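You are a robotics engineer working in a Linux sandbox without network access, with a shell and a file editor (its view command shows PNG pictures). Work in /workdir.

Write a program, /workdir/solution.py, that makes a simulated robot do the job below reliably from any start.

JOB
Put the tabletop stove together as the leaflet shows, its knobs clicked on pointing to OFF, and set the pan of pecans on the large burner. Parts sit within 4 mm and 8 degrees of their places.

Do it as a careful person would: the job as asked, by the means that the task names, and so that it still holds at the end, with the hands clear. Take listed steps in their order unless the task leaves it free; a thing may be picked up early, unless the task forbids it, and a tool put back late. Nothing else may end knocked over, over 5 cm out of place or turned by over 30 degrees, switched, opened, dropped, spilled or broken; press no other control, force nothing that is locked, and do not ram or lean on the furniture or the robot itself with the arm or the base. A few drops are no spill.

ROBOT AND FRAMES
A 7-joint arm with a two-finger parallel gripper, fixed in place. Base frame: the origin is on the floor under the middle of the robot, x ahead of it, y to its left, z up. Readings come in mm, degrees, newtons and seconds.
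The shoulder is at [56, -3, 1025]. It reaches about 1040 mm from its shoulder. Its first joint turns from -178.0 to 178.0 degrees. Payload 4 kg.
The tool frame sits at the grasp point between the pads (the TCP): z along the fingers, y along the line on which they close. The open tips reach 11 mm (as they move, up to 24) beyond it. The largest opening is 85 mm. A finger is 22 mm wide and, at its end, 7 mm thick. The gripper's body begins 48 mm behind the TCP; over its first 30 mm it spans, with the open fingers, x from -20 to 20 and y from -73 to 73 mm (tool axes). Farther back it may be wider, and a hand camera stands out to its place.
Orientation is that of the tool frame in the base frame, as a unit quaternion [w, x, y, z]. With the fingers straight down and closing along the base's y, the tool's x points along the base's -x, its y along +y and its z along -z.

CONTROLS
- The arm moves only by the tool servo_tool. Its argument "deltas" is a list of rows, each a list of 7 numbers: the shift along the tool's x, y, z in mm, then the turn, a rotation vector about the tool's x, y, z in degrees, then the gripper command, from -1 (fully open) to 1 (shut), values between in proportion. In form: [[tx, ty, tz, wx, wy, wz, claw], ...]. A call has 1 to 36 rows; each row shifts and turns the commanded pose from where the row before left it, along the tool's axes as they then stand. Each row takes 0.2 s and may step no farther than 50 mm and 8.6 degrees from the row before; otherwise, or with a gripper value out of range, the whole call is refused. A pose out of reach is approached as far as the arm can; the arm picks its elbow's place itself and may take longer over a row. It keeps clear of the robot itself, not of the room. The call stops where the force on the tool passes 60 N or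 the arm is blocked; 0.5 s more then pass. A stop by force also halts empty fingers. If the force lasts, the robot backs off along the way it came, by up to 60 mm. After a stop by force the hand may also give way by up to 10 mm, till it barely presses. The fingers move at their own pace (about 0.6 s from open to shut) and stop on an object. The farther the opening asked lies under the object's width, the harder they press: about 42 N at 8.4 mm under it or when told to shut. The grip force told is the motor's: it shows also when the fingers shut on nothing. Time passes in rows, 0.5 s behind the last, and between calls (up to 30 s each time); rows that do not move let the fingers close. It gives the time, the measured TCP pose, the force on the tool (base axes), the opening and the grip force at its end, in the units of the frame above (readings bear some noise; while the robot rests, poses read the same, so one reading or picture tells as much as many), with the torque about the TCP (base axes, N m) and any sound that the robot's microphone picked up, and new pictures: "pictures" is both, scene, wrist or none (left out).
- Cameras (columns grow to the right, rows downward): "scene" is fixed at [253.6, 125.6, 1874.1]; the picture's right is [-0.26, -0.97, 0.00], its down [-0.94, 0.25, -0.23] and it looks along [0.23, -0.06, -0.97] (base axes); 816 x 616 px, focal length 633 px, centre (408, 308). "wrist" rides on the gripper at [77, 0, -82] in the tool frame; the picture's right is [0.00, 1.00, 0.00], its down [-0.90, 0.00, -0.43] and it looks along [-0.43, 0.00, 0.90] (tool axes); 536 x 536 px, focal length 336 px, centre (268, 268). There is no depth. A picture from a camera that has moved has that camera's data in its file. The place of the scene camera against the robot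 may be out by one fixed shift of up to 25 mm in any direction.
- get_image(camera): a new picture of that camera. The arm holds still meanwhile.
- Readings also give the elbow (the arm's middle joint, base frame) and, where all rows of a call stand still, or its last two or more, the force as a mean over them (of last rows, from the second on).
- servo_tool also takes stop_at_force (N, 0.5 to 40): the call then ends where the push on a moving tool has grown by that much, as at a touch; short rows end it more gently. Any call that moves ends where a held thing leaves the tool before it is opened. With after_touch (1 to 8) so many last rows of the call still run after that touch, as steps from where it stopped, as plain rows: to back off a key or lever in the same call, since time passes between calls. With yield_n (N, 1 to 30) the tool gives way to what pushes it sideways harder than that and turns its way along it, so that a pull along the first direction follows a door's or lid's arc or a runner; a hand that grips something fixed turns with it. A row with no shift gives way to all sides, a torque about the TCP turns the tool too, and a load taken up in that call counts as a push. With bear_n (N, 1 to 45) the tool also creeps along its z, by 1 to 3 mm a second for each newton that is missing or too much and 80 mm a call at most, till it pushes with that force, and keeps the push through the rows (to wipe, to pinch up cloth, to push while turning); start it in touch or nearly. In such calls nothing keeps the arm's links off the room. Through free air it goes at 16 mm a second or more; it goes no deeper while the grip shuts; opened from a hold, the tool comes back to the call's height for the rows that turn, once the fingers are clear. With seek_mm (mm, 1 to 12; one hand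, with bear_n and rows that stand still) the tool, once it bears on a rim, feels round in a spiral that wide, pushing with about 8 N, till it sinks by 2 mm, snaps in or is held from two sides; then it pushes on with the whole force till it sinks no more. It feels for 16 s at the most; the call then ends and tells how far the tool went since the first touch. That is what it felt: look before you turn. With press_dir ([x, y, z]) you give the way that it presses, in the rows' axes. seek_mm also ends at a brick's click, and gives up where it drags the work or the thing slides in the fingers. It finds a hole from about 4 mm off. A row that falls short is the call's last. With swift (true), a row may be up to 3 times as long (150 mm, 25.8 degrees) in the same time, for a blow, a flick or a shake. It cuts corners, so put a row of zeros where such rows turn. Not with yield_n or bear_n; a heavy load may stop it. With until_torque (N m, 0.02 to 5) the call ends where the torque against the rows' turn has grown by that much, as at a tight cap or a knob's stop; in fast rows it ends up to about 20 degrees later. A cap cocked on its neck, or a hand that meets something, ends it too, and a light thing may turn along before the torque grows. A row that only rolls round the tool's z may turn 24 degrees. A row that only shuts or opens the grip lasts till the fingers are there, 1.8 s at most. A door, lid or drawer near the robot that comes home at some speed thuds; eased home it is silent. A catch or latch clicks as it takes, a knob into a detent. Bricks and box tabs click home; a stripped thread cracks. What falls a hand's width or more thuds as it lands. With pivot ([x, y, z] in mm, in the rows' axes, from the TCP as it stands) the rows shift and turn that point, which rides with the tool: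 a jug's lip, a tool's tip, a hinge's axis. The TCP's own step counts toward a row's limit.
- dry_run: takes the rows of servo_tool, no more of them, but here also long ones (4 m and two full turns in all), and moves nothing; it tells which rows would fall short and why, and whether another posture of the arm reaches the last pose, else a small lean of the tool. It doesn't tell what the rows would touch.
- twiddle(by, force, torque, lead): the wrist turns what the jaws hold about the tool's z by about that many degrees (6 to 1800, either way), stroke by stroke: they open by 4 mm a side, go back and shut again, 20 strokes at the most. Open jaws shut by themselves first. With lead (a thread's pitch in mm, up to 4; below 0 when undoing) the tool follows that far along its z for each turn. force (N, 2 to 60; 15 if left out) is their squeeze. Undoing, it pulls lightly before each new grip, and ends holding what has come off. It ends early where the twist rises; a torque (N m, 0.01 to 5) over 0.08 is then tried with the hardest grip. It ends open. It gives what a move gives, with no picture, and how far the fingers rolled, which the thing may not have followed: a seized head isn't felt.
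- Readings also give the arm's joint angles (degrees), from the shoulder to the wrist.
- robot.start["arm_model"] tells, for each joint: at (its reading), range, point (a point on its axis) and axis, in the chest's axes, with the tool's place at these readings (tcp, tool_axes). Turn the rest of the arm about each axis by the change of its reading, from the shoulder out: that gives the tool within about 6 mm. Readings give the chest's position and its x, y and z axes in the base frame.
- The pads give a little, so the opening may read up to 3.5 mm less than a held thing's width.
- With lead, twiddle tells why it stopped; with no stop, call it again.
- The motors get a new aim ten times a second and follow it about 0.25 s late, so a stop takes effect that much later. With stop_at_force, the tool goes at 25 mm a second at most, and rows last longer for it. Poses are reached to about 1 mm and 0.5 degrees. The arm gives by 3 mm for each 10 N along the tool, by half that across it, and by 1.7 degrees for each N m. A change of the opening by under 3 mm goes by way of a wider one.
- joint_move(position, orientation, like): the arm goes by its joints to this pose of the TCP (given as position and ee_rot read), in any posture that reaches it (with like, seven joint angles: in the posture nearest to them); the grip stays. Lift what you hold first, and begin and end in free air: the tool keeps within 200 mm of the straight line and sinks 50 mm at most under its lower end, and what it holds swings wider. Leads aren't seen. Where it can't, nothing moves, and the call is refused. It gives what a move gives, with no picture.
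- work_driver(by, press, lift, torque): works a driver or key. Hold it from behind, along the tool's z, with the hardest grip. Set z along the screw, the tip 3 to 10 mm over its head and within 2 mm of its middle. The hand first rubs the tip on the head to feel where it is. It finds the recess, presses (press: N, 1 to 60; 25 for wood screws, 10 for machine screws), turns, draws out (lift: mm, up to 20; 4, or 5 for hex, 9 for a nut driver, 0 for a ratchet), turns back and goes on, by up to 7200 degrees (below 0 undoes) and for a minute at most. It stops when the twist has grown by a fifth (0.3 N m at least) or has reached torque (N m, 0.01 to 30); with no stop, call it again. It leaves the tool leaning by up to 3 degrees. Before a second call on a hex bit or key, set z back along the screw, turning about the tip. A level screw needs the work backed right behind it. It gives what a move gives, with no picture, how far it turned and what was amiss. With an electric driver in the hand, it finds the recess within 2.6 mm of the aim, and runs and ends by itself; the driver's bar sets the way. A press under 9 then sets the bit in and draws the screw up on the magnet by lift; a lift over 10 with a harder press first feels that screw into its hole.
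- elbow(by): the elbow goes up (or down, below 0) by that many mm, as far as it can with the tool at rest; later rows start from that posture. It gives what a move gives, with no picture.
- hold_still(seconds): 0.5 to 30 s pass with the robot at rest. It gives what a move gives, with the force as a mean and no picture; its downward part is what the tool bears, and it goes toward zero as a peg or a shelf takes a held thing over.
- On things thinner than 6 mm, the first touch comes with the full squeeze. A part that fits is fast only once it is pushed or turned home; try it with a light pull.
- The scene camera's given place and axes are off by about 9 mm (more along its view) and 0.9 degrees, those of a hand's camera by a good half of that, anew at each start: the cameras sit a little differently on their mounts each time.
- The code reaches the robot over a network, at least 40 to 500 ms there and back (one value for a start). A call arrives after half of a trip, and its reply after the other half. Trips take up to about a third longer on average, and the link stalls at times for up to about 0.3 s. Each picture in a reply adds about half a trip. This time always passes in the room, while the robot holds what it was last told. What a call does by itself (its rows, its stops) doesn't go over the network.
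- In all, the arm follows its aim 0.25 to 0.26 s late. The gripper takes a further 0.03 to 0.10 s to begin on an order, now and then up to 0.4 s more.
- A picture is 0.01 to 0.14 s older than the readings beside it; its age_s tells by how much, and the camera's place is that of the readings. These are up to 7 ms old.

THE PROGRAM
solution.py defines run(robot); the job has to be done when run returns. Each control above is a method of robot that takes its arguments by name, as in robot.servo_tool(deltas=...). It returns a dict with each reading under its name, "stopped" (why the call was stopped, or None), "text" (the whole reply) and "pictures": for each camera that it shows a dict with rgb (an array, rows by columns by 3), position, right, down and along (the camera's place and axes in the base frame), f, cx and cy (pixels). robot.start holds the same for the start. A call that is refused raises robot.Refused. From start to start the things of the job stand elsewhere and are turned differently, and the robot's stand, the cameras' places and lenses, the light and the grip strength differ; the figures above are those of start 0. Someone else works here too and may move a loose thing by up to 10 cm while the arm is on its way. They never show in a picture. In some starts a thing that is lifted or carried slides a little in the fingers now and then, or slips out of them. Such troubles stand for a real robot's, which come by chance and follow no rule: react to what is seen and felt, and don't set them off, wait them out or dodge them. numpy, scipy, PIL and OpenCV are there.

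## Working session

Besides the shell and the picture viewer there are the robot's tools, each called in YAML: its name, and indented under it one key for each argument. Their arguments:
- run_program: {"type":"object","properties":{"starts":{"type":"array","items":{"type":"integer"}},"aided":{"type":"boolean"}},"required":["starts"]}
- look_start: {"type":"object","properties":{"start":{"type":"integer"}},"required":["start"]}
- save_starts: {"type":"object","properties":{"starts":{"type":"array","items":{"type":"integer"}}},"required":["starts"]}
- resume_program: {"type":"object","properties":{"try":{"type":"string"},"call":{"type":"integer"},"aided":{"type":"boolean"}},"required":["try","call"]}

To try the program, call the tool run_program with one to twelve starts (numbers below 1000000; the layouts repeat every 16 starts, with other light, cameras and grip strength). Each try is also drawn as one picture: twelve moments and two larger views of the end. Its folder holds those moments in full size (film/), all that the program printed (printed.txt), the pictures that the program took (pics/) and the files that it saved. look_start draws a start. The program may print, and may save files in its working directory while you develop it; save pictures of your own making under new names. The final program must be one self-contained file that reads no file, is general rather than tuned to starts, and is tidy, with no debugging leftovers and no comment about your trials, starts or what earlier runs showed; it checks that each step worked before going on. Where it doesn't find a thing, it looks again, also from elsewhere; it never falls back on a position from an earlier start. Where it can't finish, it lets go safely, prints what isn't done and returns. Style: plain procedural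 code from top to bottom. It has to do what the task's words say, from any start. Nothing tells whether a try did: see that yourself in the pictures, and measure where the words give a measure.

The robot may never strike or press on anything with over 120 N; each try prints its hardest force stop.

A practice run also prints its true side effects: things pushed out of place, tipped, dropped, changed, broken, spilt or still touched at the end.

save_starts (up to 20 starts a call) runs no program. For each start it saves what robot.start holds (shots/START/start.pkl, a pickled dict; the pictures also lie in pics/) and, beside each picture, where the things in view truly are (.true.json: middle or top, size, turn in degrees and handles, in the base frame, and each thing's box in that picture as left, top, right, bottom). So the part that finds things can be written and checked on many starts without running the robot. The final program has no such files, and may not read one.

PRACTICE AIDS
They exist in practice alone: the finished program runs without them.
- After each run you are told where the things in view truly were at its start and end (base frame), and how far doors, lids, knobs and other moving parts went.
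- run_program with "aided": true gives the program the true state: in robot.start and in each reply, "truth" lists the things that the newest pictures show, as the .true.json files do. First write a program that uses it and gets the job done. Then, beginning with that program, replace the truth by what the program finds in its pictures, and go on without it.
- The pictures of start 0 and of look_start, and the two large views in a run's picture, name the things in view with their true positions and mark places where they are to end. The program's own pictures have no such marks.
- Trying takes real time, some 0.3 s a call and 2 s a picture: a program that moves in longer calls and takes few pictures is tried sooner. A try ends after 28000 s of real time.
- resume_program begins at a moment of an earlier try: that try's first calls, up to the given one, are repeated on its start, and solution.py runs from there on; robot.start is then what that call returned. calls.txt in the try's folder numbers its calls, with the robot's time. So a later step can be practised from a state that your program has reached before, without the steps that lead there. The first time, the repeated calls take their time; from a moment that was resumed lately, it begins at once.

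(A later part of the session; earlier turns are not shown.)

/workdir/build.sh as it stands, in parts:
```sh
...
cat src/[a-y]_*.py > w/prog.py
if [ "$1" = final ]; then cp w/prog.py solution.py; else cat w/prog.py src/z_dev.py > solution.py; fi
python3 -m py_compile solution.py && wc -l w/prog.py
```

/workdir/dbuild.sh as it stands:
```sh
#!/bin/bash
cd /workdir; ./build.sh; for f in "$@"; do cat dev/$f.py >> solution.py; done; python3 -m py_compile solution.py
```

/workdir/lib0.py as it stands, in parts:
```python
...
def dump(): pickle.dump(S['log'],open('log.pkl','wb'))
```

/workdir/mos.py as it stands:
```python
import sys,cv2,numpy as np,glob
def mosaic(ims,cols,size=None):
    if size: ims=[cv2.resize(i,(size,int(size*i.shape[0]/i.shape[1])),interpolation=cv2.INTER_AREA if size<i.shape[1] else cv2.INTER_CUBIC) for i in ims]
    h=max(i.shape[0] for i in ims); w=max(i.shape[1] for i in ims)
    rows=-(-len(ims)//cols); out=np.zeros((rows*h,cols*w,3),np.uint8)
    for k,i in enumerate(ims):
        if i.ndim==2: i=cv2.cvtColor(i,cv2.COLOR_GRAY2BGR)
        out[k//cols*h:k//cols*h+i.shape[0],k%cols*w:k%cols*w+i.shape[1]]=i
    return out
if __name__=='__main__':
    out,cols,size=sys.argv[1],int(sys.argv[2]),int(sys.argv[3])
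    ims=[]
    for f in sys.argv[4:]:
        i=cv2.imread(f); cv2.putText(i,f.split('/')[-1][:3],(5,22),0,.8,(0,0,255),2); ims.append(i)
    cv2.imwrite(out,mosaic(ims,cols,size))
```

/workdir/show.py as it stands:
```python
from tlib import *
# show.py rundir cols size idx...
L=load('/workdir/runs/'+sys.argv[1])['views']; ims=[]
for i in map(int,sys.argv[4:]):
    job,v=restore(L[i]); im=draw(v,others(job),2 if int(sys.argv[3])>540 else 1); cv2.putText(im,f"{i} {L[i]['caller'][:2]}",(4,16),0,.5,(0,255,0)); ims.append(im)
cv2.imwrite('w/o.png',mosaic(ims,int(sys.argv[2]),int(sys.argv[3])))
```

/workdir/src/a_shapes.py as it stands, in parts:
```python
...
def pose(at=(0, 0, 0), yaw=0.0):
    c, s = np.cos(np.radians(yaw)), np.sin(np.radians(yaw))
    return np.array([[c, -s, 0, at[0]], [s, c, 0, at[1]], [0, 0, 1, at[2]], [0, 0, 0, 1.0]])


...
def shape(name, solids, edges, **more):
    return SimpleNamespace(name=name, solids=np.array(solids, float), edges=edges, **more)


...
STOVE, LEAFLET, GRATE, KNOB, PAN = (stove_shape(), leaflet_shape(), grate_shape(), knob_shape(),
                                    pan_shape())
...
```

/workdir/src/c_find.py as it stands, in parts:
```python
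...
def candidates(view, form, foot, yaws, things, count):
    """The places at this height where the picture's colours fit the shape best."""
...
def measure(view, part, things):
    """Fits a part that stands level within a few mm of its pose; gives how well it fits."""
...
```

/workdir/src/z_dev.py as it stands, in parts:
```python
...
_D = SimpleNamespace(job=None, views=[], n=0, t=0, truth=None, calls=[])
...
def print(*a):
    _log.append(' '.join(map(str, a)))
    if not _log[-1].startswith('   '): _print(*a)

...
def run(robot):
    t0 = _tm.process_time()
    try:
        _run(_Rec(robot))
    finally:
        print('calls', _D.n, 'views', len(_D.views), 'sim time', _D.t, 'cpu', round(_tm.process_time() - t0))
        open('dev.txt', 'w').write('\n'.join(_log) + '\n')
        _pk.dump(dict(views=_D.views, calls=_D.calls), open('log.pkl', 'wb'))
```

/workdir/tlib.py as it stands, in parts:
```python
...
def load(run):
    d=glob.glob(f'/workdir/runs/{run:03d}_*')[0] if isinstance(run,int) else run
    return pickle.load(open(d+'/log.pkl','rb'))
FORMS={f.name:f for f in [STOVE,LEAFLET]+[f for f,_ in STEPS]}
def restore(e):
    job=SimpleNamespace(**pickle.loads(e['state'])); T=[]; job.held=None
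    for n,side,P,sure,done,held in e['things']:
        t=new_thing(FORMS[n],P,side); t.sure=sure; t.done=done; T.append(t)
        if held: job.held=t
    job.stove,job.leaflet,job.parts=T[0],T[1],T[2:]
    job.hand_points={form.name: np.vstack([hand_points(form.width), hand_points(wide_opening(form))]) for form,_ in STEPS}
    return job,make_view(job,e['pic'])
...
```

run_program:
  starts: [0,3]
  aided: true

```text
start 0: the program ran to its end; ended at 691 s after 255 calls; force stops 0; side effects: none; picture: runs/015_start0/film.png
truly, at the start (base frame, mm): tabletop stove middle [514.0, -40.0, 787.0], turned -89.0 degrees; large burner base middle [515.0, 293.0, 753.0], turned 166.0 degrees; large flame ring middle [430.0, 454.0, 749.0], turned -32.0 degrees; large burner cap middle [409.0, 253.0, 747.0], turned -94.0 degrees; burner grate middle [673.0, 329.0, 769.0], turned 9.0 degrees; small burner base middle [527.0, -433.0, 753.0], turned -100.0 degrees; small flame ring middle [389.0, -386.0, 749.0], turned 99.0 degrees; small burner cap middle [625.0, -354.0, 747.0], turned -83.0 degrees; burner grate middle [793.0, -379.0, 769.0], turned -55.0 degrees; pecan pan middle [794.0, -107.0, 781.0], turned 93.0 degrees; stove knob middle [514.0, 430.0, 752.0], turned 18.0 degrees; stove knob middle [472.0, -350.0, 752.0], turned 89.0 degrees
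truly, at the end (base frame, mm): tabletop stove middle [514.0, -40.0, 787.0], turned -89.0 degrees; large burner base middle [556.0, 267.0, 755.0], turned 36.0 degrees; large flame ring middle [634.0, 488.0, 749.0], turned -40.0 degrees; large burner cap middle [485.0, 230.0, 747.0], turned -172.0 degrees; burner grate middle [559.0, 100.0, 835.0], turned -105.0 degrees; small burner base middle [714.0, -451.0, 753.0], turned 75.0 degrees; small flame ring middle [553.0, 325.0, 751.0], turned -78.0 degrees; burner grate middle [793.0, -379.0, 769.0], turned -55.0 degrees; pecan pan middle [794.0, -107.0, 781.0], turned 93.0 degrees; stove knob middle [762.0, -246.0, 752.0], turned 42.0 degrees; stove knob middle [490.0, 375.0, 752.0], turned -116.0 degrees
DROP near knob view 11 pitch 29 z 71 [497. 374. 752.] tilt 180 went 71
DROP side large burner base view 18 pitch 65 z 68 [556. 267. 753.] tilt 0 went 43
DROP side large flame ring view 25 pitch 59 z 74 [634. 488. 749.] tilt 0 went 55
DROP near knob view 32 pitch 7 z 108 [ 762. -246.  752.] tilt 180 went 60
DROP stove small burner cap view 39 pitch 18 z 136 [ 495. -126.  813.] tilt 0 went 32
DROP side large burner cap view 46 pitch 60 z 55 [485. 230. 747.] tilt 0 went 42
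DROP near small flame ring view 53 pitch 14 z 75 [553. 325. 751.] tilt 175 went 55
DROP flip small burner base view 60 pitch 104 z 136 [ 714. -451.  753.] tilt 180 went 195
DROP stove grate view 67 pitch 14 z 192 [559. 100. 835.] tilt 19 went 48
Stopped: end.
Not in place: grate, pan
calls 255 views 72 sim time 691.0 cpu 79

start 3: the program ran to its end; ended at 632 s after 233 calls; force stops 0; side effects: none; picture: runs/015_start3/film.png
truly, at the start (base frame, mm): tabletop stove middle [516.0, -132.0, 787.0], turned -90.0 degrees; large burner base middle [437.0, 147.0, 753.0], turned -42.0 degrees; large flame ring middle [508.0, 327.0, 749.0], turned -137.0 degrees; large burner cap middle [406.0, 288.0, 747.0], turned -30.0 degrees; burner grate middle [712.0, 234.0, 769.0], turned 77.0 degrees; small burner base middle [488.0, -397.0, 753.0], turned -79.0 degrees; small flame ring middle [434.0, -543.0, 749.0], turned 115.0 degrees; small burner cap middle [510.0, -487.0, 747.0], turned -103.0 degrees; burner grate middle [684.0, -493.0, 769.0], turned 149.0 degrees; pecan pan middle [838.0, -240.0, 781.0], turned 28.0 degrees; stove knob middle [567.0, 131.0, 752.0], turned -170.0 degrees; stove knob middle [404.0, -409.0, 752.0], turned -55.0 degrees
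truly, at the end (base frame, mm): tabletop stove middle [516.0, -132.0, 787.0], turned -90.0 degrees; large flame ring middle [453.0, 226.0, 749.0], turned 79.0 degrees; large burner cap middle [736.0, 41.0, 770.0], turned -146.0 degrees; burner grate middle [502.0, -7.0, 846.0], turned -23.0 degrees; small flame ring middle [447.0, -174.0, 815.0], turned 38.0 degrees; small burner cap middle [556.0, 259.0, 747.0], turned 149.0 degrees; pecan pan middle [838.0, -240.0, 781.0], turned 28.0 degrees; stove knob middle [567.0, 131.0, 752.0], turned -170.0 degrees; stove knob middle [601.0, 34.0, 818.0], turned 5.0 degrees
DROP near small burner cap view 10 pitch 9 z 66 [556. 259. 747.] tilt 180 went 52
DROP near large burner base view 17 pitch 3 z 99 [ 666. -412.  794.] tilt 10 went 10
DROP flip large flame ring view 24 pitch 97 z 102 [453. 226. 749.] tilt 180 went 23
mishap the fingers did not close on the knob
DROP stove small flame ring view 33 pitch 1 z 140 [ 447. -174.  815.] tilt 0 went 17
DROP side large burner cap view 40 pitch 85 z 131 [736.  41. 770.] tilt 90 went 13
DROP flip small burner base view 47 pitch 110 z 164 [ 607. -569.  753.] tilt 0 went 151
DROP stove knob view 54 pitch 18 z 138 [601.  34. 818.] tilt 0 went 10
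DROP stove grate view 61 pitch 22 z 199 [502.  -7. 846.] tilt 25 went 49
Stopped: end.
Not in place: grate, pan
calls 233 views 66 sim time 631.7 cpu 71
```

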